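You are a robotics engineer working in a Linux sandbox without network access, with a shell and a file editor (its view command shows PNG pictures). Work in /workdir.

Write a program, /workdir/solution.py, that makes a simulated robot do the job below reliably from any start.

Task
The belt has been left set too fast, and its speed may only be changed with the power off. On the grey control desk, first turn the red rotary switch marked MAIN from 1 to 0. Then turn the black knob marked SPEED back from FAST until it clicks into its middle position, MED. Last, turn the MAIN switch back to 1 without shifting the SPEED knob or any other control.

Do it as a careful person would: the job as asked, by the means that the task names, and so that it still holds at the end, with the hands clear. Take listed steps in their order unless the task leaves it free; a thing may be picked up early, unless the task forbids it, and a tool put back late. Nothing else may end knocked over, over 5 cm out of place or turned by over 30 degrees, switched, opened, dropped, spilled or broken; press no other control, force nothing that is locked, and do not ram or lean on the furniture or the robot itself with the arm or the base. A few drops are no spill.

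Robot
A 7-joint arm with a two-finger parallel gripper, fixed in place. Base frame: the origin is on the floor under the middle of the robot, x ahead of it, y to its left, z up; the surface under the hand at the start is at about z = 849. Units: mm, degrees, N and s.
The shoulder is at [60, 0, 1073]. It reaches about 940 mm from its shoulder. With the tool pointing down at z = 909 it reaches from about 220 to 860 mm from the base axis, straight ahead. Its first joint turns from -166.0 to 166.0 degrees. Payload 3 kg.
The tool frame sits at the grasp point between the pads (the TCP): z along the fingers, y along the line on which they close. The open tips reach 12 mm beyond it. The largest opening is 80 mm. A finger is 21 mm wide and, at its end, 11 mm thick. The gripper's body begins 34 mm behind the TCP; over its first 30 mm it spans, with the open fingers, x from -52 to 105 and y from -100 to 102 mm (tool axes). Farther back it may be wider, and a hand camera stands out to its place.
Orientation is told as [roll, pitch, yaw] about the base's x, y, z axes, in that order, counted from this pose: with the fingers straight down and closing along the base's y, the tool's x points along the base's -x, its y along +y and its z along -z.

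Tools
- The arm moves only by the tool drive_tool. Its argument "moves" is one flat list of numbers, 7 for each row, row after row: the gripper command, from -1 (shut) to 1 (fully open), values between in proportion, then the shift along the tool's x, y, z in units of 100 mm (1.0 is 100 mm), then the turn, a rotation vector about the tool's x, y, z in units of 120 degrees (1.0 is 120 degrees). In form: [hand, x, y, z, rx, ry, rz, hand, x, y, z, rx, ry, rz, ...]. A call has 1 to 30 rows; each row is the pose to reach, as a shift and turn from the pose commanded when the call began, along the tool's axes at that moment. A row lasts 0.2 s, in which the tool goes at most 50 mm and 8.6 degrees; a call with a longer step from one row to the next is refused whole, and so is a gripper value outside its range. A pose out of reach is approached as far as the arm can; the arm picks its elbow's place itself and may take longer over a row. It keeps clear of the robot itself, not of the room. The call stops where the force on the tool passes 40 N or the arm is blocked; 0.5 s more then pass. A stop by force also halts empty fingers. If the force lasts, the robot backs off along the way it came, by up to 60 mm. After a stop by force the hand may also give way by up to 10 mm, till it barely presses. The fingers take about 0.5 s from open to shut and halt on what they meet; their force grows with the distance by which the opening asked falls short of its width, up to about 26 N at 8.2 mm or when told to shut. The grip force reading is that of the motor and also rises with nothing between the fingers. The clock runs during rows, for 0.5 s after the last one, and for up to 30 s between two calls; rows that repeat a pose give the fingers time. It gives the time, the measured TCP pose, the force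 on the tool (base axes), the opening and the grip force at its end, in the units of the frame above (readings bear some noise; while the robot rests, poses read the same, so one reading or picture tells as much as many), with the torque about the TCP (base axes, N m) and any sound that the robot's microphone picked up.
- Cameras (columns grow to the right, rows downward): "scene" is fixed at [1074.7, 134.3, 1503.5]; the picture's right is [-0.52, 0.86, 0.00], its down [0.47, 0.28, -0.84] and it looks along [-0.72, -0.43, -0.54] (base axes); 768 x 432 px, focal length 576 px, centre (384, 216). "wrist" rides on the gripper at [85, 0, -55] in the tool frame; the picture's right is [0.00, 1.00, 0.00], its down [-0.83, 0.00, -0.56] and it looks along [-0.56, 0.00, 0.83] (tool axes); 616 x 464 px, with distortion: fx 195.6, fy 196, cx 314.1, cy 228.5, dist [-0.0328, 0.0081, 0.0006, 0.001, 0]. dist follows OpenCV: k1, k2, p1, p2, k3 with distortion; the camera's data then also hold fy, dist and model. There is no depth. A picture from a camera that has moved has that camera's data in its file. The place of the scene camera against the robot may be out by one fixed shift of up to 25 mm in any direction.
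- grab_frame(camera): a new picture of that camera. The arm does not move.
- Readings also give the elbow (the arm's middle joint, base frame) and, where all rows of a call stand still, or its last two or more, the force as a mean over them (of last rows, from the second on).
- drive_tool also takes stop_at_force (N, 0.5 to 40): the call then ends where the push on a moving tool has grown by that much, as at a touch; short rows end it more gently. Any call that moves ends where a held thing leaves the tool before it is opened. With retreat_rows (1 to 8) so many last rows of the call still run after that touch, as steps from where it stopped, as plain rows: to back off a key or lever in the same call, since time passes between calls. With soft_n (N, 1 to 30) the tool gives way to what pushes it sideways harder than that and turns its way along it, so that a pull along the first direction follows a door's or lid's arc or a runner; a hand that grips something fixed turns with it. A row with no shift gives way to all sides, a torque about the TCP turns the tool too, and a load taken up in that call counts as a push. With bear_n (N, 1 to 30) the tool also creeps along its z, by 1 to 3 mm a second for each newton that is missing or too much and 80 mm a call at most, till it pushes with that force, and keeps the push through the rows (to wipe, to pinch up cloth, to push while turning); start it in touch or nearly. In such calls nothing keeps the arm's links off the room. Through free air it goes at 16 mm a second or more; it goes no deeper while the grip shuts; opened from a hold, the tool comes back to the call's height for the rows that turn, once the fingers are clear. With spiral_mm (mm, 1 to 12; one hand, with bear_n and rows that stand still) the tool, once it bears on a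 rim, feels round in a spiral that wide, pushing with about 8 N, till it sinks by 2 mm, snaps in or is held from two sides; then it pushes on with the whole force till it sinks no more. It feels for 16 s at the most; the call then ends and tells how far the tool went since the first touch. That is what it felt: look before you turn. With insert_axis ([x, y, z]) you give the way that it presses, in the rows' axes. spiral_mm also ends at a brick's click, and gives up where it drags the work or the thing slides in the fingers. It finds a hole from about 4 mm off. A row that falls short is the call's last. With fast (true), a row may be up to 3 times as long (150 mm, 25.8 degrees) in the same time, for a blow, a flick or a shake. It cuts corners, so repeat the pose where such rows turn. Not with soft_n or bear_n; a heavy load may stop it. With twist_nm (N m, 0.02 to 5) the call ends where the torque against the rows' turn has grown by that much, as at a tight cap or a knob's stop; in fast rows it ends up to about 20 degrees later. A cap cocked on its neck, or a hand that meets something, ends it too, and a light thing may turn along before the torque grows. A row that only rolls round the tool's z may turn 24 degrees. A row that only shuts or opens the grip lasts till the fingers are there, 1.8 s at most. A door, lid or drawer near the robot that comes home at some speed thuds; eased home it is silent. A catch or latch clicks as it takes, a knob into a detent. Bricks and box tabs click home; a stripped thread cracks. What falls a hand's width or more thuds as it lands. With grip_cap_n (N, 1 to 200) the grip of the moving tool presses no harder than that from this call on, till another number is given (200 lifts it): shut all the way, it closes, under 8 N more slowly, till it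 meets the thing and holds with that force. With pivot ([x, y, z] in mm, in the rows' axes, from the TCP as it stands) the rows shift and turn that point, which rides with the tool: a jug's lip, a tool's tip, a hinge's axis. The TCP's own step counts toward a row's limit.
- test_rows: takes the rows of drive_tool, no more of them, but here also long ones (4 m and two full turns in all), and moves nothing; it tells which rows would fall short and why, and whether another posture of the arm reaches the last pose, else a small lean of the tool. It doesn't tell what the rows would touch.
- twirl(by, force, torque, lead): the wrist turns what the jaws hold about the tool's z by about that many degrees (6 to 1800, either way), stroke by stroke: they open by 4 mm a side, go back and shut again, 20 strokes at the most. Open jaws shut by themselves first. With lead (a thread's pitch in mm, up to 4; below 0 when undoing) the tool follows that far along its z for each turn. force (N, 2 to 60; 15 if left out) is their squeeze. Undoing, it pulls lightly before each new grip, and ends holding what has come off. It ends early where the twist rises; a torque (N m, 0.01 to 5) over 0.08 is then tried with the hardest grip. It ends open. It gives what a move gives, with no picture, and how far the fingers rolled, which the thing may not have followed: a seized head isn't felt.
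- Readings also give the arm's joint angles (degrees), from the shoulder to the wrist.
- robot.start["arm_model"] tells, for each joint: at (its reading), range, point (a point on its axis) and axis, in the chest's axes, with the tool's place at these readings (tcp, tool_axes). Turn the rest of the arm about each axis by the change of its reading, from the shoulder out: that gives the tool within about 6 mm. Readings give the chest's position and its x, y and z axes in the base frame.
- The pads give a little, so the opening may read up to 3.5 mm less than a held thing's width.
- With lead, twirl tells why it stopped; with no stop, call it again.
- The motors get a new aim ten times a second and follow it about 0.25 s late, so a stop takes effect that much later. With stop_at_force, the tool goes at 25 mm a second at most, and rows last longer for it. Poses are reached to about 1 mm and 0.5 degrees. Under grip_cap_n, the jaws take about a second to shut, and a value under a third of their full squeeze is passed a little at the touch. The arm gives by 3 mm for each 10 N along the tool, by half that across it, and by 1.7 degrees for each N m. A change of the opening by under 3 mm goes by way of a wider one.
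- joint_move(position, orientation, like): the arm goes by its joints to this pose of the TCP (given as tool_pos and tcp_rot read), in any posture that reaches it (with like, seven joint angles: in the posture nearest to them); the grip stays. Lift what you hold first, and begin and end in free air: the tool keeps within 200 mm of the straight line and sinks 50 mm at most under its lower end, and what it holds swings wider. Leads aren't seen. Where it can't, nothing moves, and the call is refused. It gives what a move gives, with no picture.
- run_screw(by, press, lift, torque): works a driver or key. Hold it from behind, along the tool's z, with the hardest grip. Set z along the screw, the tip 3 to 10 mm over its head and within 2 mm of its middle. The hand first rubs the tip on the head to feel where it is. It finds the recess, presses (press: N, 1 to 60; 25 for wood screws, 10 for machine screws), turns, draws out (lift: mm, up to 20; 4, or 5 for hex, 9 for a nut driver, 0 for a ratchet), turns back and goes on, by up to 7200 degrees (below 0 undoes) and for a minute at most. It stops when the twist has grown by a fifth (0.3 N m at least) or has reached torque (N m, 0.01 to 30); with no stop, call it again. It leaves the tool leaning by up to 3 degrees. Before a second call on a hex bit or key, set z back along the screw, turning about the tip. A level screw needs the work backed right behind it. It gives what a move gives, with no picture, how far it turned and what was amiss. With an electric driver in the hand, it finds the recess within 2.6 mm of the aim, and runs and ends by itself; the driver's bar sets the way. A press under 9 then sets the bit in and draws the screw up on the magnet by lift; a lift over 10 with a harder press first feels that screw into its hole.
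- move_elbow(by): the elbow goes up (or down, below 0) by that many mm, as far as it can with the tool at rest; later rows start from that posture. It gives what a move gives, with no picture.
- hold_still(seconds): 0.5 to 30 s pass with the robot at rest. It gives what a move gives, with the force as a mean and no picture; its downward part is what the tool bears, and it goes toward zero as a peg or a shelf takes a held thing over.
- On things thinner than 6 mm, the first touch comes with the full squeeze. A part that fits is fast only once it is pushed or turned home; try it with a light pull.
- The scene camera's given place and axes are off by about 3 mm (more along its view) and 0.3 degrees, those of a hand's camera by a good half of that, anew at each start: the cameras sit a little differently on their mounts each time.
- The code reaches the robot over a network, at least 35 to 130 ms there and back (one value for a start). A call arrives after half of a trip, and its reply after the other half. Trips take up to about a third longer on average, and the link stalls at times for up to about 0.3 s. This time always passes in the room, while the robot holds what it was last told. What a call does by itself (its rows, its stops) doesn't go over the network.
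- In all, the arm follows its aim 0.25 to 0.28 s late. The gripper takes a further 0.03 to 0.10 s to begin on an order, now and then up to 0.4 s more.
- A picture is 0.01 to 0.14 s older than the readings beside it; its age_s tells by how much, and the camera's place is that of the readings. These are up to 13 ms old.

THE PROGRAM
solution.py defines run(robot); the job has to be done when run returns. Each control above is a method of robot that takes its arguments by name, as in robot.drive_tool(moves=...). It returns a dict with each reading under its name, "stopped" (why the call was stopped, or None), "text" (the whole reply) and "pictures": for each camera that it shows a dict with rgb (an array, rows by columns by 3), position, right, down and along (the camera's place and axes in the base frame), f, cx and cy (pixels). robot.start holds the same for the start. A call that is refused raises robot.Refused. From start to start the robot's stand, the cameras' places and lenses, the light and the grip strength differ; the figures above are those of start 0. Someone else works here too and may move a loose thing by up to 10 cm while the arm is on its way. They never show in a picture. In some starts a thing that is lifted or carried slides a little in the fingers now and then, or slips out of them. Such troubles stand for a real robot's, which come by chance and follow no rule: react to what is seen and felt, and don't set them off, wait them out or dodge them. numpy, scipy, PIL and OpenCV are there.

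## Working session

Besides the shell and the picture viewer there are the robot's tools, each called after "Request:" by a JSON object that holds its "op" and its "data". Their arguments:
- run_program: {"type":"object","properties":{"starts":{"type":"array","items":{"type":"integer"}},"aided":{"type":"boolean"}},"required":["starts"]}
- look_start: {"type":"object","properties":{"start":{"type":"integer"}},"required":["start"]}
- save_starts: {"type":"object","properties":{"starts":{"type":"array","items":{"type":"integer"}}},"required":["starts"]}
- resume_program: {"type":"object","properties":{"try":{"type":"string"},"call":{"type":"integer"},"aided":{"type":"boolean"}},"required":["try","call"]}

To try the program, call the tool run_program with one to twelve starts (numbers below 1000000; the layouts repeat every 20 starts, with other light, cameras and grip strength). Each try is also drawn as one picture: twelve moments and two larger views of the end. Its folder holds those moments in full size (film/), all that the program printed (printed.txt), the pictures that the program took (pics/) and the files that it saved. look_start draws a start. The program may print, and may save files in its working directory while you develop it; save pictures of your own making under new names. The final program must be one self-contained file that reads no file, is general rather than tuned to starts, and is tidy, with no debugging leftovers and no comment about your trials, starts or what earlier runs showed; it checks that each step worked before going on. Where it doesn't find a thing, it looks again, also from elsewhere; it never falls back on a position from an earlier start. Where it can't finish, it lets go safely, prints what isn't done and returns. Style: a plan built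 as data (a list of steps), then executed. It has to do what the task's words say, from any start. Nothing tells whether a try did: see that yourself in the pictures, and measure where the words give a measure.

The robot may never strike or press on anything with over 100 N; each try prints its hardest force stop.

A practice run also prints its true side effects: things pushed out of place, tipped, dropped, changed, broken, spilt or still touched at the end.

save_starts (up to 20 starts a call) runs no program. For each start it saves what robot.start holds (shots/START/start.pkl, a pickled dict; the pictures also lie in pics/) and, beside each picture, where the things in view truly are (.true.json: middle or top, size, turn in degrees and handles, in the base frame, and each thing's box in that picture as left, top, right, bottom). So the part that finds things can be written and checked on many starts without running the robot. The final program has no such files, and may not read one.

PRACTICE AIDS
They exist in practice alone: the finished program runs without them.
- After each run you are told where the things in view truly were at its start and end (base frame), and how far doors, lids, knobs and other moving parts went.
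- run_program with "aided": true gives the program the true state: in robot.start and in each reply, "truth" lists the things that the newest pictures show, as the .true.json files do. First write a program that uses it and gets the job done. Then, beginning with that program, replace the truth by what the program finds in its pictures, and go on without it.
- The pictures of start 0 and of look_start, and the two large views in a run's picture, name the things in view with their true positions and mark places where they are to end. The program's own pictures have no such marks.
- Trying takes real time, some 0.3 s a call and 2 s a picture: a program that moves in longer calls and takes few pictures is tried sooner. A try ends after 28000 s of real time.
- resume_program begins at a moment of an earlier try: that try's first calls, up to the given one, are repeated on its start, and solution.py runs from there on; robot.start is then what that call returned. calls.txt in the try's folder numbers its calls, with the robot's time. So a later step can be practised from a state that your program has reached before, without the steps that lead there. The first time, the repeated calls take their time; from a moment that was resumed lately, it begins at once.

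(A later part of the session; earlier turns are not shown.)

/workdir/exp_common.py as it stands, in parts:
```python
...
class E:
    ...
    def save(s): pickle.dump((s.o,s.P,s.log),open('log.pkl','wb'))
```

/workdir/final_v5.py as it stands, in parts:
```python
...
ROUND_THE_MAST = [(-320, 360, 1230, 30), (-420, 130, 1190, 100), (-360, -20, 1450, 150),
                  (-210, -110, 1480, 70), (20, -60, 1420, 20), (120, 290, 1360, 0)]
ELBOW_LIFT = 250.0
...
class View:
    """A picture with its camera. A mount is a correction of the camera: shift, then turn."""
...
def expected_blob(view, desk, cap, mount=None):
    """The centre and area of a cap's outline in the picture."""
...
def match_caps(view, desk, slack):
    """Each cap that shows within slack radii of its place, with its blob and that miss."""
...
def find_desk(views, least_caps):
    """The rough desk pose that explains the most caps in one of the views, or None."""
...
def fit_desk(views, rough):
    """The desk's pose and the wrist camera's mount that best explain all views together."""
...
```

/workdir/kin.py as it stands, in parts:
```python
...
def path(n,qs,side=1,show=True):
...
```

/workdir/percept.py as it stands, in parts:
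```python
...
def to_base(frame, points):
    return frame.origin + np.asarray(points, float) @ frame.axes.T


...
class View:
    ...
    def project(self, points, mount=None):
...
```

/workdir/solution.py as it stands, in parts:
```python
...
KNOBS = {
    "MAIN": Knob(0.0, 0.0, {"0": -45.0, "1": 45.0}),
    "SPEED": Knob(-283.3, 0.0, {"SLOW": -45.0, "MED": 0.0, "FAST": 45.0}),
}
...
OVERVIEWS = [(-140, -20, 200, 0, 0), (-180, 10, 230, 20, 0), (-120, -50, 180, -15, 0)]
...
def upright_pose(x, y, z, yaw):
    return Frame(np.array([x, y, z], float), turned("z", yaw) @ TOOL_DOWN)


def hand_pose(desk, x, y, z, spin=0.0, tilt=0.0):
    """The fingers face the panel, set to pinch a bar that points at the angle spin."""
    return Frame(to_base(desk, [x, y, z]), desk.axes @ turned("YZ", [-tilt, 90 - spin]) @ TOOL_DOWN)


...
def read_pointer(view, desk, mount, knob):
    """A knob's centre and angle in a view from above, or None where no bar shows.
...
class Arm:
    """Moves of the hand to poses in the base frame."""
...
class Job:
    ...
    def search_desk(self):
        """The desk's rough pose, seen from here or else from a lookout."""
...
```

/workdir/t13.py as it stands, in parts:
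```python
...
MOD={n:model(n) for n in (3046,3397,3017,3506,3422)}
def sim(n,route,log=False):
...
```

```bash
cd /workdir && cat > cands.py <<'E'
HEAD=[(-420,130,1190,100),(-360,-20,1450,150),(-210,-110,1480,70)]
TAILS=[
 [(20,-60,1420,20),(160,290,1360,0)],
 [(20,-60,1420,20),(160,250,1360,30)],
 [(40,-60,1420,20),(160,200,1360,20)],
 [(40,-60,1420,30),(180,290,1340,40)],
 [(60,-60,1420,20),(160,290,1360,20)],
 [(60,-30,1420,40),(150,250,1350,50)],
 [(20,-60,1420,20),(120,100,1400,10),(150,300,1340,20)],
 [(60,-30,1420,30),(120,250,1350,40)],
]
E
python3 - <<'E'
from t13 import *
from cands import *
for t in TAILS: print(t,np.round(np.min([sim(n,route(HEAD+t)) for n in MOD],axis=0)))
E
cat > probe_tail.py <<'E'


def run(robot):
    job = Job(robot)
    job.desk = job.search_desk()
    arm = job.arm
    target = hand_pose(job.desk, *OVERVIEWS[0])
    for t in TAILS:
        route = [upright_pose(*p) for p in [(-320,360,1230,30)] + HEAD + t] + [target]
        rows = [[1, *(shift / 100), *(turn / 120)] for shift, turn in map(arm.way_to, route)]
        print(robot.test_rows(moves=np.ravel(rows).tolist())['text'][:100])
E
cat final_v5.py cands.py probe_tail.py > solution.py
```

```text
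[(20, -60, 1420, 20), (160, 290, 1360, 0)] [ 37. 154.  28.]
[(20, -60, 1420, 20), (160, 250, 1360, 30)] [37. 79. 24.]
[(40, -60, 1420, 20), (160, 200, 1360, 20)] [35. 66. 18.]
[(40, -60, 1420, 30), (180, 290, 1340, 40)] [14. 55. 10.]
[(60, -60, 1420, 20), (160, 290, 1360, 20)] [ 37. 104.  28.]
[(60, -30, 1420, 40), (150, 250, 1350, 50)] [-1. 40.  7.]
[(20, -60, 1420, 20), (120, 100, 1400, 10), (150, 300, 1340, 20)] [ 37. 116.  28.]
[(60, -30, 1420, 30), (120, 250, 1350, 40)] [37. 77. 26.]
```

Request:
{"op": "run_program", "data": {"starts": [3046,3397,3422], "aided": true}}

```text
start 3046: the program ran to its end; ended at 1 s after 10 calls; force stops 0; side effects: none; picture: runs/034_start3046/film.png
truly, at the start (base frame, mm): main switch middle [315.0, 672.0, 954.0], turned to 90.0 degrees (shut 0.0, open 90.0); belt speed dial middle [32.0, 672.0, 954.0], turned to 90.0 degrees (shut 0.0, open 90.0)
truly, at the end (base frame, mm): main switch middle [315.0, 672.0, 954.0], turned to 90.0 degrees (shut 0.0, open 90.0); belt speed dial middle [32.0, 672.0, 954.0], turned to 90.0 degrees (shut 0.0, open 90.0)
truly, parts that move: main switch turns from 0 (shut) to 90 (open) degrees: 90 at the start, 90 to 90 on the way, 90 at the end; belt speed dial turns from 0 (shut) to 90 (open) degrees: 90 at the start, 90 to 90 on the way, 90 at the end
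every row is in reach
every row is in reach
every row is in reach
every row is in reach
every row is in reach
every row is in reach
every row is in reach
every row is in reach

start 3397: the program ran to its end; ended at 1 s after 10 calls; force stops 0; side effects: none; picture: runs/034_start3397/film.png
truly, at the start (base frame, mm): main switch middle [315.0, 672.0, 954.0], turned to 90.0 degrees (shut 0.0, open 90.0); belt speed dial middle [32.0, 672.0, 954.0], turned to 90.0 degrees (shut 0.0, open 90.0); bench scale tare button middle [-135.0, 676.0, 914.0], slid to -0.0 (shut 0.0, open 2.0)
truly, at the end (base frame, mm): main switch middle [315.0, 672.0, 954.0], turned to 90.0 degrees (shut 0.0, open 90.0); belt speed dial middle [32.0, 672.0, 954.0], turned to 90.0 degrees (shut 0.0, open 90.0); bench scale tare button middle [-135.0, 676.0, 914.0], slid to -0.0 (shut 0.0, open 2.0)
truly, parts that move: main switch turns from 0 (shut) to 90 (open) degrees: 90 at the start, 90 to 90 on the way, 90 at the end; belt speed dial turns from 0 (shut) to 90 (open) degrees: 90 at the start, 90 to 90 on the way, 90 at the end; bench scale tare button slides from 0 (shut) to 2 (open) mm: -0 at the start, -0 to -0 on the way, -0 at the end
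every row is in reach
every row is in reach
every row is in reach
every row is in reach
every row is in reach
every row is in reach
every row is in reach
every row is in reach

start 3422: the program ran to its end; ended at 1 s after 10 calls; force stops 0; side effects: none; picture: runs/034_start3422/film.png
truly, at the start (base frame, mm): main switch middle [315.0, 672.0, 954.0], turned to 90.0 degrees (shut 0.0, open 90.0); belt speed dial middle [32.0, 672.0, 954.0], turned to 90.0 degrees (shut 0.0, open 90.0)
truly, at the end (base frame, mm): main switch middle [315.0, 672.0, 954.0], turned to 90.0 degrees (shut 0.0, open 90.0); belt speed dial middle [32.0, 672.0, 954.0], turned to 90.0 degrees (shut 0.0, open 90.0)
truly, parts that move: main switch turns from 0 (shut) to 90 (open) degrees: 90 at the start, 90 to 90 on the way, 90 at the end; belt speed dial turns from 0 (shut) to 90 (open) degrees: 90 at the start, 90 to 90 on the way, 90 at the end
every row is in reach
every row is in reach
every row is in reach
every row is in reach
every row is in reach
every row is in reach
every row is in reach
every row is in reach
```

```bash
cd /workdir && cp final_v4.py solution.py
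```

```text
(no output)
```

```bash
cd /workdir && sed -i 's/(120, 290, 1360, 0)\]/(160, 290, 1360, 0)]/' final_v5.py && grep -n -A1 "^ROUND_THE_MAST" final_v5.py && cat > elbow_tail.py <<'E'


_real_drive = Arm.drive
_seen = []
def _drive(self, *a, **k):
    _real_drive(self, *a, **k)
    _seen.append(np.round(self.reading['elbow']).astype(int).tolist())
Arm.drive = _drive
_real_run = run
def run(robot):
    _real_run(robot)
    print('elbow', _seen[:9])
E
cat final_v5.py elbow_tail.py > solution.py
```

```text
54:ROUND_THE_MAST = [(-320, 360, 1230, 30), (-420, 130, 1190, 100), (-360, -20, 1450, 150),
55-                  (-210, -110, 1480, 70), (20, -60, 1420, 20), (160, 290, 1360, 0)]
```

Request:
{"op": "run_program", "data": {"starts": [3046,3397,3422,3017,3506], "aided": true}}

```text
start 3046: the program ran to its end; ended at 97 s after 54 calls; force stops 0; side effects: none; picture: runs/035_start3046/film.png
truly, at the start (base frame, mm): main switch middle [315.0, 672.0, 954.0], turned to 90.0 degrees (shut 0.0, open 90.0); belt speed dial middle [32.0, 672.0, 954.0], turned to 90.0 degrees (shut 0.0, open 90.0)
truly, at the end (base frame, mm): main switch middle [315.0, 672.0, 954.0], turned to 90.0 degrees (shut 0.0, open 90.0); belt speed dial middle [32.0, 672.0, 954.0], turned to 44.9 degrees (shut 0.0, open 90.0); belt stop button middle [174.0, 674.0, 946.0], slid to -0.0 (shut 0.0, open 5.0); reset button middle [244.0, 674.0, 946.0], slid to -0.0 (shut 0.0, open 5.0); belt start button middle [103.0, 674.0, 946.0], slid to -0.0 (shut 0.0, open 5.0); to-belt jog button middle [210.0, 799.0, 982.0], slid to -0.0 (shut 0.0, open 5.0); to-press jog button middle [124.0, 799.0, 982.0], slid to -0.0 (shut 0.0, open 5.0); arm drives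 switch middle [38.0, 797.0, 990.0], turned to -0.0 degrees (shut 0.0, open 90.0); emergency stop middle [386.0, 669.0, 963.0], slid to 0.0 (shut 0.0, open 10.0); press open button middle [210.0, 924.0, 1018.0], slid to -0.0 (shut 0.0, open 5.0); press close button middle [124.0, 924.0, 1018.0], slid to -0.0 (shut 0.0, open 5.0); mould heat switch middle [38.0, 922.0, 1026.0], turned to -0.0 degrees (shut 0.0, open 90.0); bench scale tare button middle [-135.0, 676.0, 914.0], slid to -0.0 (shut 0.0, open 2.0)
truly, parts that move: main switch turns from 0 (shut) to 90 (open) degrees: 90 at the start, 0.6 to 90 on the way, 90 at the end; belt speed dial turns from 0 (shut) to 90 (open) degrees: 90 at the start, 44.9 to 90 on the way, 44.9 at the end; belt stop button slides from 0 (shut) to 5 (open) mm: -0 at the start, -0 to -0 on the way, -0 at the end; reset button slides from 0 (shut) to 5 (open) mm: -0 at the start, -0 to -0 on the way, -0 at the end; belt start button slides from 0 (shut) to 5 (open) mm: -0 at the start, -0 to -0 on the way, -0 at the end; to-belt jog button slides from 0 (shut) to 5 (open) mm: -0 at the start, -0 to -0 on the way, -0 at the end; to-press jog button slides from 0 (shut) to 5 (open) mm: -0 at the start, -0 to -0 on the way, -0 at the end; emergency stop slides from 0 (shut) to 10 (open) mm: 0 at the start, 0 to 0 on the way, 0 at the end
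MAIN turned, with a click
MAIN points at 0 (+1.0 degrees)
SPEED turned, with a click
SPEED points at MED (+2.5 degrees)
MAIN turned, with a click
MAIN points at 1 (+2.5 degrees)
SPEED points at MED (+2.0 degrees)
Done: SPEED is at MED and MAIN is back at 1.
elbow [[-99, -59, 1351], [-35, -148, 1346], [3, -89, 1381], [29, -193, 1332], [74, -267, 1258], [83, -134, 1369], [78, 82, 1387], [53, 164, 1357], [35, 168, 1350]]

start 3397: the program ran to its end; ended at 98 s after 57 calls; force stops 0; side effects: none; picture: runs/035_start3397/film.png
truly, at the start (base frame, mm): main switch middle [315.0, 672.0, 954.0], turned to 90.0 degrees (shut 0.0, open 90.0); belt speed dial middle [32.0, 672.0, 954.0], turned to 90.0 degrees (shut 0.0, open 90.0); bench scale tare button middle [-135.0, 676.0, 914.0], slid to -0.0 (shut 0.0, open 2.0)
truly, at the end (base frame, mm): main switch middle [315.0, 672.0, 954.0], turned to 90.0 degrees (shut 0.0, open 90.0); belt speed dial middle [32.0, 672.0, 954.0], turned to 45.0 degrees (shut 0.0, open 90.0); belt stop button middle [174.0, 674.0, 946.0], slid to -0.0 (shut 0.0, open 5.0); reset button middle [244.0, 674.0, 946.0], slid to -0.0 (shut 0.0, open 5.0); belt start button middle [103.0, 674.0, 946.0], slid to -0.0 (shut 0.0, open 5.0); to-belt jog button middle [210.0, 799.0, 982.0], slid to -0.0 (shut 0.0, open 5.0); to-press jog button middle [124.0, 799.0, 982.0], slid to -0.0 (shut 0.0, open 5.0); arm drives switch middle [38.0, 797.0, 990.0], turned to -0.0 degrees (shut 0.0, open 90.0); emergency stop middle [386.0, 669.0, 963.0], slid to 0.0 (shut 0.0, open 10.0); press open button middle [210.0, 924.0, 1018.0], slid to -0.0 (shut 0.0, open 5.0); press close button middle [124.0, 924.0, 1018.0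], slid to -0.0 (shut 0.0, open 5.0); mould heat switch middle [38.0, 922.0, 1026.0], turned to -0.0 degrees (shut 0.0, open 90.0); bench scale tare button middle [-135.0, 676.0, 914.0], slid to -0.0 (shut 0.0, open 2.0)
truly, parts that move: main switch turns from 0 (shut) to 90 (open) degrees: 90 at the start, 0 to 90 on the way, 90 at the end; belt speed dial turns from 0 (shut) to 90 (open) degrees: 90 at the start, 45 to 90 on the way, 45 at the end; bench scale tare button slides from 0 (shut) to 2 (open) mm: -0 at the start, -0 to -0 on the way, -0 at the end; belt stop button slides from 0 (shut) to 5 (open) mm: -0 at the start, -0 to -0 on the way, -0 at the end; reset button slides from 0 (shut) to 5 (open) mm: -0 at the start, -0 to -0 on the way, -0 at the end; belt start button slides from 0 (shut) to 5 (open) mm: -0 at the start, -0 to -0 on the way, -0 at the end; to-belt jog button slides from 0 (shut) to 5 (open) mm: -0 at the start, -0 to -0 on the way, -0 at the end; to-press jog button slides from 0 (shut) to 5 (open) mm: -0 at the start, -0 to -0 on the way, -0 at the end
MAIN turned, with a click
MAIN points at 0 (+0.0 degrees)
SPEED turned, with a click
SPEED points at MED (+0.0 degrees)
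MAIN turned, with a click
MAIN points at 1 (+0.0 degrees)
SPEED points at MED (-0.5 degrees)
Done: SPEED is at MED and MAIN is back at 1.
elbow [[-207, -56, 1252], [-132, -211, 1232], [-55, -137, 1347], [-37, -203, 1314], [-11, -263, 1253], [23, -117, 1372], [81, 94, 1387], [90, 152, 1361], [83, 153, 1361]]

start 3422: the program ran to its end; ended at 102 s after 57 calls; force stops 0; side effects: none; picture: runs/035_start3422/film.png
truly, at the start (base frame, mm): main switch middle [315.0, 672.0, 954.0], turned to 90.0 degrees (shut 0.0, open 90.0); belt speed dial middle [32.0, 672.0, 954.0], turned to 90.0 degrees (shut 0.0, open 90.0)
truly, at the end (base frame, mm): main switch middle [315.0, 672.0, 954.0], turned to 89.7 degrees (shut 0.0, open 90.0); belt speed dial middle [32.0, 672.0, 954.0], turned to 44.9 degrees (shut 0.0, open 90.0); belt stop button middle [174.0, 674.0, 946.0], slid to -0.0 (shut 0.0, open 5.0); reset button middle [244.0, 674.0, 946.0], slid to -0.0 (shut 0.0, open 5.0); belt start button middle [103.0, 674.0, 946.0], slid to -0.0 (shut 0.0, open 5.0); to-belt jog button middle [210.0, 799.0, 982.0], slid to -0.0 (shut 0.0, open 5.0); to-press jog button middle [124.0, 799.0, 982.0], slid to -0.0 (shut 0.0, open 5.0); arm drives switch middle [38.0, 797.0, 990.0], turned to -0.0 degrees (shut 0.0, open 90.0); emergency stop middle [386.0, 669.0, 963.0], slid to 0.0 (shut 0.0, open 10.0); press open button middle [210.0, 924.0, 1018.0], slid to -0.0 (shut 0.0, open 5.0); press close button middle [124.0, 924.0, 1018.0], slid to -0.0 (shut 0.0, open 5.0); mould heat switch middle [38.0, 922.0, 1026.0], turned to -0.0 degrees (shut 0.0, open 90.0); bench scale tare button middle [-135.0, 676.0, 914.0], slid to -0.0 (shut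 0.0, open 2.0)
truly, parts that move: main switch turns from 0 (shut) to 90 (open) degrees: 90 at the start, -0 to 90 on the way, 89.7 at the end; belt speed dial turns from 0 (shut) to 90 (open) degrees: 90 at the start, 44.9 to 90 on the way, 44.9 at the end; belt stop button slides from 0 (shut) to 5 (open) mm: -0 at the start, -0 to -0 on the way, -0 at the end; belt start button slides from 0 (shut) to 5 (open) mm: -0 at the start, -0 to -0 on the way, -0 at the end; reset button slides from 0 (shut) to 5 (open) mm: -0 at the start, -0 to -0 on the way, -0 at the end; to-belt jog button slides from 0 (shut) to 5 (open) mm: -0 at the start, -0 to -0 on the way, -0 at the end; to-press jog button slides from 0 (shut) to 5 (open) mm: -0 at the start, -0 to -0 on the way, -0 at the end; arm drives switch turns from 0 (shut) to 90 (open) degrees: -0 at the start, -0 to -0 on the way, -0 at the end
MAIN turned, with a click
MAIN points at 0 (+0.0 degrees)
SPEED turned, with a click
SPEED points at MED (-0.5 degrees)
MAIN turned, with a click
MAIN points at 1 (+0.0 degrees)
SPEED points at MED (+0.5 degrees)
Done: SPEED is at MED and MAIN is back at 1.
elbow [[-91, -58, 1356], [-30, -139, 1351], [6, -90, 1382], [32, -197, 1333], [76, -267, 1258], [87, -134, 1371], [73, 88, 1388], [57, 162, 1358], [35, 170, 1350]]

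start 3017: the program ran to its end; ended at 100 s after 58 calls; force stops 0; side effects: none; picture: runs/035_start3017/film.png
truly, at the start (base frame, mm): main switch middle [315.0, 672.0, 954.0], turned to 90.0 degrees (shut 0.0, open 90.0); belt speed dial middle [32.0, 672.0, 954.0], turned to 90.0 degrees (shut 0.0, open 90.0)
truly, at the end (base frame, mm): main switch middle [315.0, 672.0, 954.0], turned to 89.3 degrees (shut 0.0, open 90.0); belt speed dial middle [32.0, 672.0, 954.0], turned to 44.8 degrees (shut 0.0, open 90.0); belt stop button middle [174.0, 674.0, 946.0], slid to -0.0 (shut 0.0, open 5.0); reset button middle [244.0, 674.0, 946.0], slid to -0.0 (shut 0.0, open 5.0); belt start button middle [103.0, 674.0, 946.0], slid to -0.0 (shut 0.0, open 5.0); to-belt jog button middle [210.0, 799.0, 982.0], slid to -0.0 (shut 0.0, open 5.0); to-press jog button middle [124.0, 799.0, 982.0], slid to -0.0 (shut 0.0, open 5.0); emergency stop middle [386.0, 669.0, 963.0], slid to 0.0 (shut 0.0, open 10.0); arm drives switch middle [38.0, 797.0, 990.0], turned to -0.0 degrees (shut 0.0, open 90.0); press open button middle [210.0, 924.0, 1018.0], slid to -0.0 (shut 0.0, open 5.0); press close button middle [124.0, 924.0, 1018.0], slid to -0.0 (shut 0.0, open 5.0); mould heat switch middle [38.0, 922.0, 1026.0], turned to -0.0 degrees (shut 0.0, open 90.0); bench scale tare button middle [-135.0, 676.0, 914.0], slid to -0.0 (shut 0.0, open 2.0)
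truly, parts that move: main switch turns from 0 (shut) to 90 (open) degrees: 90 at the start, -0 to 90 on the way, 89.3 at the end; belt speed dial turns from 0 (shut) to 90 (open) degrees: 90 at the start, 44.8 to 90 on the way, 44.8 at the end; belt stop button slides from 0 (shut) to 5 (open) mm: -0 at the start, -0 to -0 on the way, -0 at the end; belt start button slides from 0 (shut) to 5 (open) mm: -0 at the start, -0 to -0 on the way, -0 at the end; reset button slides from 0 (shut) to 5 (open) mm: -0 at the start, -0 to -0 on the way, -0 at the end; to-press jog button slides from 0 (shut) to 5 (open) mm: -0 at the start, -0 to -0 on the way, -0 at the end; to-belt jog button slides from 0 (shut) to 5 (open) mm: -0 at the start, -0 to -0 on the way, -0 at the end; arm drives switch turns from 0 (shut) to 90 (open) degrees: -0 at the start, -0 to -0 on the way, -0 at the end
MAIN turned, with a click
MAIN points at 0 (-1.0 degrees)
SPEED turned, with a click
SPEED points at MED (-0.5 degrees)
MAIN turned, with a click
MAIN points at 1 (-0.5 degrees)
SPEED points at MED (-0.5 degrees)
Done: SPEED is at MED and MAIN is back at 1.
elbow [[-103, -58, 1350], [-33, -152, 1346], [-1, -86, 1380], [28, -201, 1328], [71, -270, 1257], [89, -134, 1369], [70, 96, 1386], [60, 161, 1356], [39, 170, 1352]]

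start 3506: the program ran to its end; ended at 101 s after 55 calls; force stops 0; side effects: none; picture: runs/035_start3506/film.png
truly, at the start (base frame, mm): main switch middle [315.0, 672.0, 954.0], turned to 90.0 degrees (shut 0.0, open 90.0); belt speed dial middle [32.0, 672.0, 954.0], turned to 90.0 degrees (shut 0.0, open 90.0); bench scale tare button middle [-135.0, 676.0, 914.0], slid to -0.0 (shut 0.0, open 2.0)
truly, at the end (base frame, mm): main switch middle [315.0, 672.0, 954.0], turned to 89.4 degrees (shut 0.0, open 90.0); belt speed dial middle [32.0, 672.0, 954.0], turned to 44.6 degrees (shut 0.0, open 90.0); belt stop button middle [174.0, 674.0, 946.0], slid to -0.0 (shut 0.0, open 5.0); reset button middle [244.0, 674.0, 946.0], slid to -0.0 (shut 0.0, open 5.0); belt start button middle [103.0, 674.0, 946.0], slid to -0.0 (shut 0.0, open 5.0); to-belt jog button middle [210.0, 799.0, 982.0], slid to -0.0 (shut 0.0, open 5.0); to-press jog button middle [124.0, 799.0, 982.0], slid to -0.0 (shut 0.0, open 5.0); emergency stop middle [386.0, 669.0, 963.0], slid to 0.0 (shut 0.0, open 10.0); arm drives switch middle [38.0, 797.0, 990.0], turned to -0.0 degrees (shut 0.0, open 90.0); press open button middle [210.0, 924.0, 1018.0], slid to -0.0 (shut 0.0, open 5.0); press close button middle [124.0, 924.0, 1018.0], slid to -0.0 (shut 0.0, open 5.0); mould heat switch middle [38.0, 922.0, 1026.0], turned to -0.0 degrees (shut 0.0, open 90.0); bench scale tare button middle [-135.0, 676.0, 914.0], slid to -0.0 (shut 0.0, open 2.0)
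truly, parts that move: main switch turns from 0 (shut) to 90 (open) degrees: 90 at the start, -0 to 90 on the way, 89.4 at the end; belt speed dial turns from 0 (shut) to 90 (open) degrees: 90 at the start, 44.6 to 90 on the way, 44.6 at the end; bench scale tare button slides from 0 (shut) to 2 (open) mm: -0 at the start, -0 to -0 on the way, -0 at the end; fuse box latch turns from 0 (shut) to 90 (open) degrees: 0 at the start, 0 to 0 on the way, 0 at the end; belt stop button slides from 0 (shut) to 5 (open) mm: -0 at the start, -0 to -0 on the way, -0 at the end; belt start button slides from 0 (shut) to 5 (open) mm: -0 at the start, -0 to -0 on the way, -0 at the end; reset button slides from 0 (shut) to 5 (open) mm: -0 at the start, -0 to -0 on the way, -0 at the end; to-press jog button slides from 0 (shut) to 5 (open) mm: -0 at the start, -0 to -0 on the way, -0 at the end
MAIN turned, with a click
MAIN points at 0 (+0.0 degrees)
SPEED turned, with a click
SPEED points at MED (-1.0 degrees)
MAIN turned, with a click
MAIN points at 1 (-0.5 degrees)
SPEED points at MED (-0.5 degrees)
Done: SPEED is at MED and MAIN is back at 1.
elbow [[-119, -65, 1338], [-46, -163, 1333], [0, -94, 1381], [23, -196, 1330], [60, -271, 1255], [76, -130, 1368], [76, 78, 1391], [66, 162, 1356], [51, 164, 1354]]
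```

```bash
cd /workdir && cp final_v5.py solution.py
```

```text
(no output)
```

```bash
cd /workdir && ls runs/035_start3046/pics | head -60; cat runs/035_start3046/calls.txt | cut -c1-110 | head -70
```

```text
000_scene.json
000_scene.png
000_wrist.json
000_wrist.png
001_wrist.json
001_wrist.png
002_scene.json
002_scene.png
015_wrist.json
015_wrist.png
018_wrist.json
018_wrist.png
020_wrist.json
020_wrist.png
023_wrist.json
023_wrist.png
025_wrist.json
025_wrist.png
038_wrist.json
038_wrist.png
040_wrist.json
040_wrist.png
052_wrist.json
052_wrist.png
055_wrist.json
055_wrist.png
067_wrist.json
067_wrist.png
069_wrist.json
069_wrist.png
1 0.1 s grab_frame
2 0.2 s grab_frame
3 0.5 s test_rows
4 0.6 s test_rows
5 2.4 s drive_tool
6 5.4 s drive_tool
7 7.8 s drive_tool
8 11.0 s drive_tool
9 13.3 s drive_tool
10 16.1 s drive_tool
11 19.8 s drive_tool
12 19.8 s grab_frame
13 22.4 s drive_tool
14 22.4 s grab_frame
15 25.9 s drive_tool
16 26.0 s grab_frame
17 28.4 s drive_tool
18 28.5 s grab_frame
19 31.6 s drive_tool
20 31.7 s grab_frame
21 34.4 s drive_tool
22 37.1 s drive_tool
23 39.7 s drive_tool
24 40.7 s drive_tool
25 45.3 s drive_tool
26 46.9 s drive_tool
27 48.3 s drive_tool
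28 50.5 s drive_tool
29 50.5 s grab_frame
30 53.4 s drive_tool
31 53.4 s grab_frame
32 56.0 s drive_tool
33 58.8 s drive_tool
34 61.2 s drive_tool
35 62.2 s drive_tool
36 65.0 s drive_tool
37 66.6 s drive_tool
38 68.0 s drive_tool
39 69.4 s drive_tool
40 69.5 s grab_frame
41 72.3 s drive_tool
42 72.4 s grab_frame
43 75.0 s drive_tool
44 77.8 s drive_tool
45 80.4 s drive_tool
46 81.4 s drive_tool
47 85.8 s drive_tool
48 87.4 s drive_tool
49 88.8 s drive_tool
50 91.0 s drive_tool
51 91.1 s grab_frame
52 94.0 s drive_tool
53 94.1 s grab_frame
54 96.5 s drive_tool
```

```bash
cd /workdir && python3 - <<'E'
from PIL import Image
d='runs/035_start3046/pics/'
n=['015','018','020','023','025','052','067','069']
W=Image.new('RGB',(616*3,464*3))
for i,k in enumerate(n): W.paste(Image.open(d+k+'_wrist.png'),(616*(i%3),464*(i//3)))
W.save('v/s3046.png')
E
```

```text
(no output)
```

View /workdir/v/s3046.png

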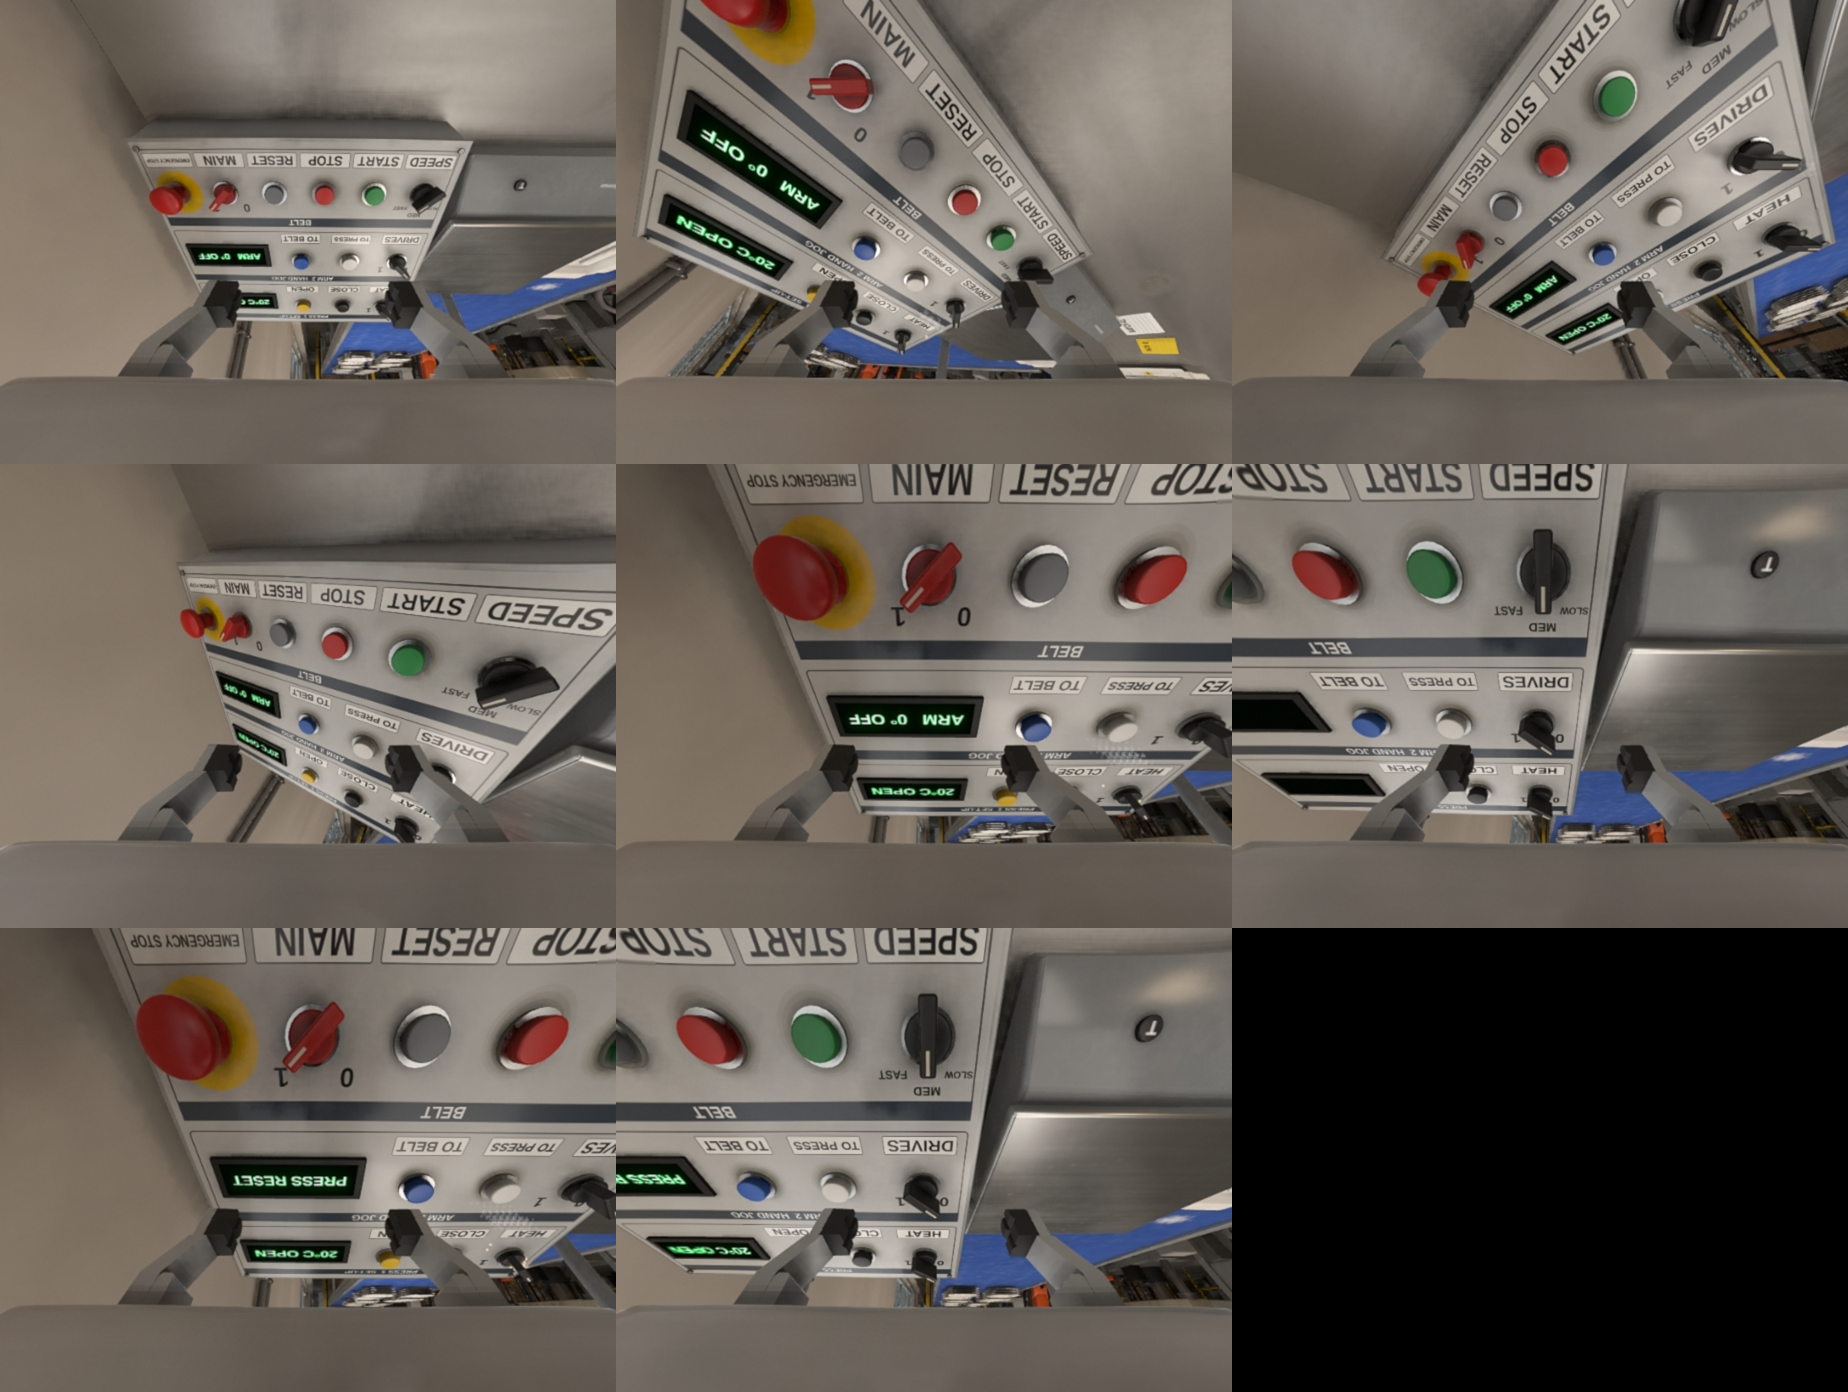

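```bash
cd /workdir && cat > t15.py <<'E'
import json,glob,sys,numpy as np,os
from PIL import Image
import final_v5 as S
from scipy.spatial.transform import Rotation as R
def pic(p):
    j=json.load(open(p[:-4]+'.json')); j['rgb']=np.array(Image.open(p).convert('RGB'))
    return j
def load(d):
    ps=sorted(glob.glob(d+'/pics/*_wrist.png'))
    return ps
if __name__=='__main__':
    d=sys.argv[1]
    ps=load(d); print(json.load(open(ps[2][:-4]+'.json')))
    vs=[S.View(pic(p)) for p in ps[2:6]]
    rough=S.find_desk(vs[:1],4)
    print('rough',rough.origin,R.from_matrix(rough.axes).as_euler('ZXY',degrees=True))
    desk,mount=S.fit_desk(vs,rough)
    print('fit',desk.origin,R.from_matrix(desk.axes).as_euler('ZXY',degrees=True),np.round(mount,2))
    for v in vs:
        for cap,blob,_ in S.match_caps(v,desk,1.5):
            c,a=S.expected_blob(v,desk,cap,mount)
            print(cap.colour,cap.exact,np.round(c-blob.pixel,2),round(blob.area/a,2),end=' | ')
        print()
E
python3 t15.py runs/035_start3046; python3 t15.py runs/035_start3397
```

```text
{'position': [186.8, 495.1, 1157.8], 'right': [-1.0, -0.0062, -0.0047], 'down': [-0.0075, 0.6409, 0.7676], 'along': [-0.0016, 0.7676, -0.6409], 'f': 195.6, 'cx': 314.1, 'cy': 228.5, 'fy': 196.0, 'dist': [-0.0328, 0.0081, 0.0006, 0.001, 0], 'model': 'radial', 'age_s': 0.138}
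rough [314.06808766 679.44779949 936.39050915] [ 0.05407601 16.          0.        ]
fit [314.04209943 675.8850136  940.56862274] [-1.24104514e-02  1.59716424e+01 -6.20630869e-02] [ 0.89  1.97 -4.51  0.13 -0.1   0.03]
red False [-1.73  1.42] 1.12 | red False [-1.07  1.23] 0.91 | red True [-0.14 -0.1 ] 0.89 | green True [-0.03 -0.43] 0.79 | blue True [-0.07 -0.07] 0.93 | yellow True [-0.19  0.11] 0.66 | 
red False [-0.32 -0.07] 1.02 | red True [-0.29 -0.06] 0.81 | green True [0.14 0.29] 0.86 | blue True [0.12 0.26] 0.92 | 
red False [0.83 5.58] 0.83 | red False [-2.82  3.07] 1.0 | red True [0.13 0.38] 1.02 | green True [ 0.15 -0.33] 0.92 | blue True [-0.32  0.26] 0.96 | 
red False [-3.05  0.66] 1.25 | red False [-3.75  0.25] 1.01 | red True [0.5  0.11] 0.82 | green True [-0.4  -0.09] 0.9 | blue True [ 0.34 -0.32] 0.92 | 
{'position': [188.9, 513.1, 1160.5], 'right': [-0.9999, -0.011, -0.0019], 'down': [-0.0084, 0.6345, 0.7729], 'along': [-0.0073, 0.7728, -0.6345], 'f': 195.6, 'cx': 314.1, 'cy': 228.5, 'fy': 196.0, 'dist': [-0.0328, 0.0081, 0.0006, 0.001, 0], 'model': 'radial', 'age_s': 0.017}
rough [315.75361052 675.80348681 939.82885059] [-4.28318426e-01  1.60000000e+01  4.96961669e-17]
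fit [314.27336256 675.74148662 938.32304141] [-0.08229115 16.03263367  0.02206945] [ 0.81 -0.48  0.17  0.22  0.22 -0.03]
red False [-1.35  0.77] 1.12 | red False [-1.56  0.4 ] 0.98 | red True [ 0.46 -0.09] 1.0 | green True [-0.11 -0.37] 0.74 | blue True [0.05 0.13] 1.0 | yellow True [ 0.07 -0.02] 0.72 | 
red False [-0.46 -0.77] 1.11 | red True [-0.33 -0.32] 0.8 | green True [-0.13  0.29] 0.85 | blue True [0.29 0.12] 0.91 | 
red False [0.01 4.24] 0.94 | red False [-2.31  2.44] 0.99 | red True [0.16 0.1 ] 1.08 | green True [ 0.07 -0.04] 0.91 | blue True [-0.51  0.25] 1.05 | 
red False [-2.55  0.78] 1.21 | red False [-3.61  0.39] 0.96 | red True [-0.45  0.09] 0.92 | green True [ 0.28 -0.04] 0.98 | blue True [-0.03 -0.14] 1.04 | yellow True [ 0.09 -0.04] 0.67 | 
```

```bash
cd /workdir && cat > t16.py <<'E'
from t15 import *
import cv2
d=sys.argv[1]
ps=load(d)
vs=[S.View(pic(p)) for p in ps[2:]]
rough=S.find_desk(vs[:1],4)
desk,mount=S.fit_desk(vs[:4],rough)
for p,v,k in zip(ps[6:],vs[4:],['MAIN','MAIN','SPEED','SPEED','MAIN','MAIN','SPEED']):
    j=json.load(open(p[:-4]+'.json'))
    print(os.path.basename(p),j['right'],j['age_s'],np.round(S.read_pointer(v,desk,mount,S.KNOBS[k]),1))
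    for cap,blob,_ in S.match_caps(v,desk,1.5):
        c,a=S.expected_blob(v,desk,cap,mount)
        if cap.exact: print('   ',cap.colour,np.round(c-blob.pixel,2),round(blob.area/a,2),end=' | ')
    print()
E
python3 t16.py runs/035_start3046; python3 t16.py runs/035_start3397
```

```text
025_wrist.png [-1.0, -0.0016, -0.0026] 0.138 [-0.8  0.  47.5]
    red [-0.5   0.48] 0.95 |     blue [-0.51  0.2 ] 0.97 |     yellow [-0.12 -0.46] 0.75 | 
038_wrist.png [-1.0, -0.0022, 0.0006] 0.118 [ -0.4   0.4 -44. ]
    red [ 0.29 -0.26] 0.97 |     blue [-0.32 -0.39] 0.96 |     yellow [ 0.4  -0.95] 0.72 | 
040_wrist.png [-1.0, 0.0031, -0.001] 0.132 [-283.3    0.    47. ]
    red [-0.53  0.73] 0.97 |     green [1.38 0.58] 0.94 |     blue [0.48 0.36] 0.91 | 
052_wrist.png [-1.0, -0.0015, -0.0048] 0.122 [-283.7   -0.4    2.5]
    red [-0.92  0.73] 0.96 |     green [0.9  0.58] 0.94 |     blue [0.31 0.43] 0.92 | 
055_wrist.png [-1.0, -0.004, 0.0005] 0.129 [ -0.8   0.8 -44. ]
    red [-0.26 -0.59] 0.96 |     blue [-0.6  -0.58] 0.96 |     yellow [-0.09 -1.08] 0.75 | 
067_wrist.png [-1.0, -0.0017, -0.0025] 0.108 [-0.8  0.4 47.5]
    red [-0.17 -0.1 ] 0.97 |     blue [-0.54 -0.22] 0.97 |     yellow [ 0.11 -0.8 ] 0.72 | 
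069_wrist.png [-1.0, -0.0013, -0.002] 0.12 [-283.7   -0.4    2. ]
    red [-1.09  0.95] 0.97 |     green [0.72 0.79] 0.94 |     blue [0.1  0.35] 0.91 | 
025_wrist.png [-1.0, 0.0041, -0.0022] 0.038 [ 0.   0.  44.5]
    red [-0.66  0.5 ] 0.96 |     blue [-1.02 -0.38] 0.93 |     yellow [-0.22 -0.72] 0.69 | 
039_wrist.png [-1.0, 0.0039, 0.0036] 0.013 [  0.   -0.4 -45. ]
    red [-0.56  0.26] 0.95 |     blue [-0.55 -0.4 ] 0.94 |     yellow [ 0.02 -0.74] 0.68 | 
041_wrist.png [-1.0, 0.0028, 0.0024] 0.032 [-283.3   -0.8   45. ]
    red [1.73 1.27] 0.94 |     green [-0.51  1.71] 0.9 |     blue [ 0.63 -0.14] 0.87 | 
054_wrist.png [-1.0, 0.0006, -0.0005] 0.04 [-283.3   -0.8    0. ]
    red [0.19 1.23] 0.95 |     green [-1.27  1.56] 0.9 |     blue [0.42 0.04] 0.87 | 
057_wrist.png [-1.0, 0.0068, 0.002] 0.028 [  0.   -0.4 -44.5]
    red [0.02 0.44] 0.97 |     blue [-0.43 -0.33] 0.94 |     yellow [ 0.23 -0.89] 0.64 | 
069_wrist.png [-1.0, 0.0043, 0.0079] 0.045 [ 0.  -0.4 45. ]
    red [-1.67  0.51] 0.96 |     blue [-0.72 -0.51] 0.93 |     yellow [ 0.22 -1.2 ] 0.67 | 
072_wrist.png [-1.0, 0.005, 0.0004] 0.033 [-282.9   -0.8   -0.5]
    red [0.4 1.1] 0.96 |     green [-0.9   1.59] 0.88 |     blue [ 0.68 -0.12] 0.85 | 
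```

```bash
cd /workdir && cat > t17.py <<'E'
from t15 import *
import cv2
rows=[]
for d in sys.argv[1:]:
    ps=load(d)
    vs=[S.View(pic(p)) for p in ps[2:]]
    rough=S.find_desk(vs[:1],4)
    desk,mount=S.fit_desk(vs[:4],rough)
    row=[]
    for p,v,k in list(zip(ps[6:],vs[4:],['MAIN','MAIN','SPEED','SPEED']))[:4]:
        knob=S.KNOBS[k];pt=S.read_pointer(v,desk,mount,knob)
        st=np.arange(-200,201)*0.125
        x,y=np.meshgrid(st,-st)
        g=np.stack([knob.x+x,knob.y+y,np.full_like(x,S.BAR_TOP)],-1)
        px=v.project(S.to_base(desk,g),mount).astype(np.float32)
        im=cv2.remap(v.rgb,px[...,0],px[...,1],cv2.INTER_CUBIC)
        im=(255*np.clip(im/200.,0,1)**0.6).astype(np.uint8).copy()
        s,c=np.sin(np.radians(pt.angle)),np.cos(np.radians(pt.angle))
        cs=[(pt.x-knob.x+a*s+b*c,pt.y-knob.y+a*c-b*s) for a,b in [(-19.5,-4.8),(19.5,-4.8),(19.5,4.8),(-19.5,4.8)]]
        cv2.polylines(im,[np.int32([(200+u*8,200-w*8) for u,w in cs])],True,(0,255,0),1)
        cv2.putText(im,f'{pt.angle}',(5,20),0,0.6,(255,255,0),2)
        row.append(im)
    rows.append(np.hstack(row))
Image.fromarray(np.vstack(rows)).save('v/flat.png')
E
python3 t17.py runs/035_start3046 runs/035_start3397
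```

```text
(no output)
```

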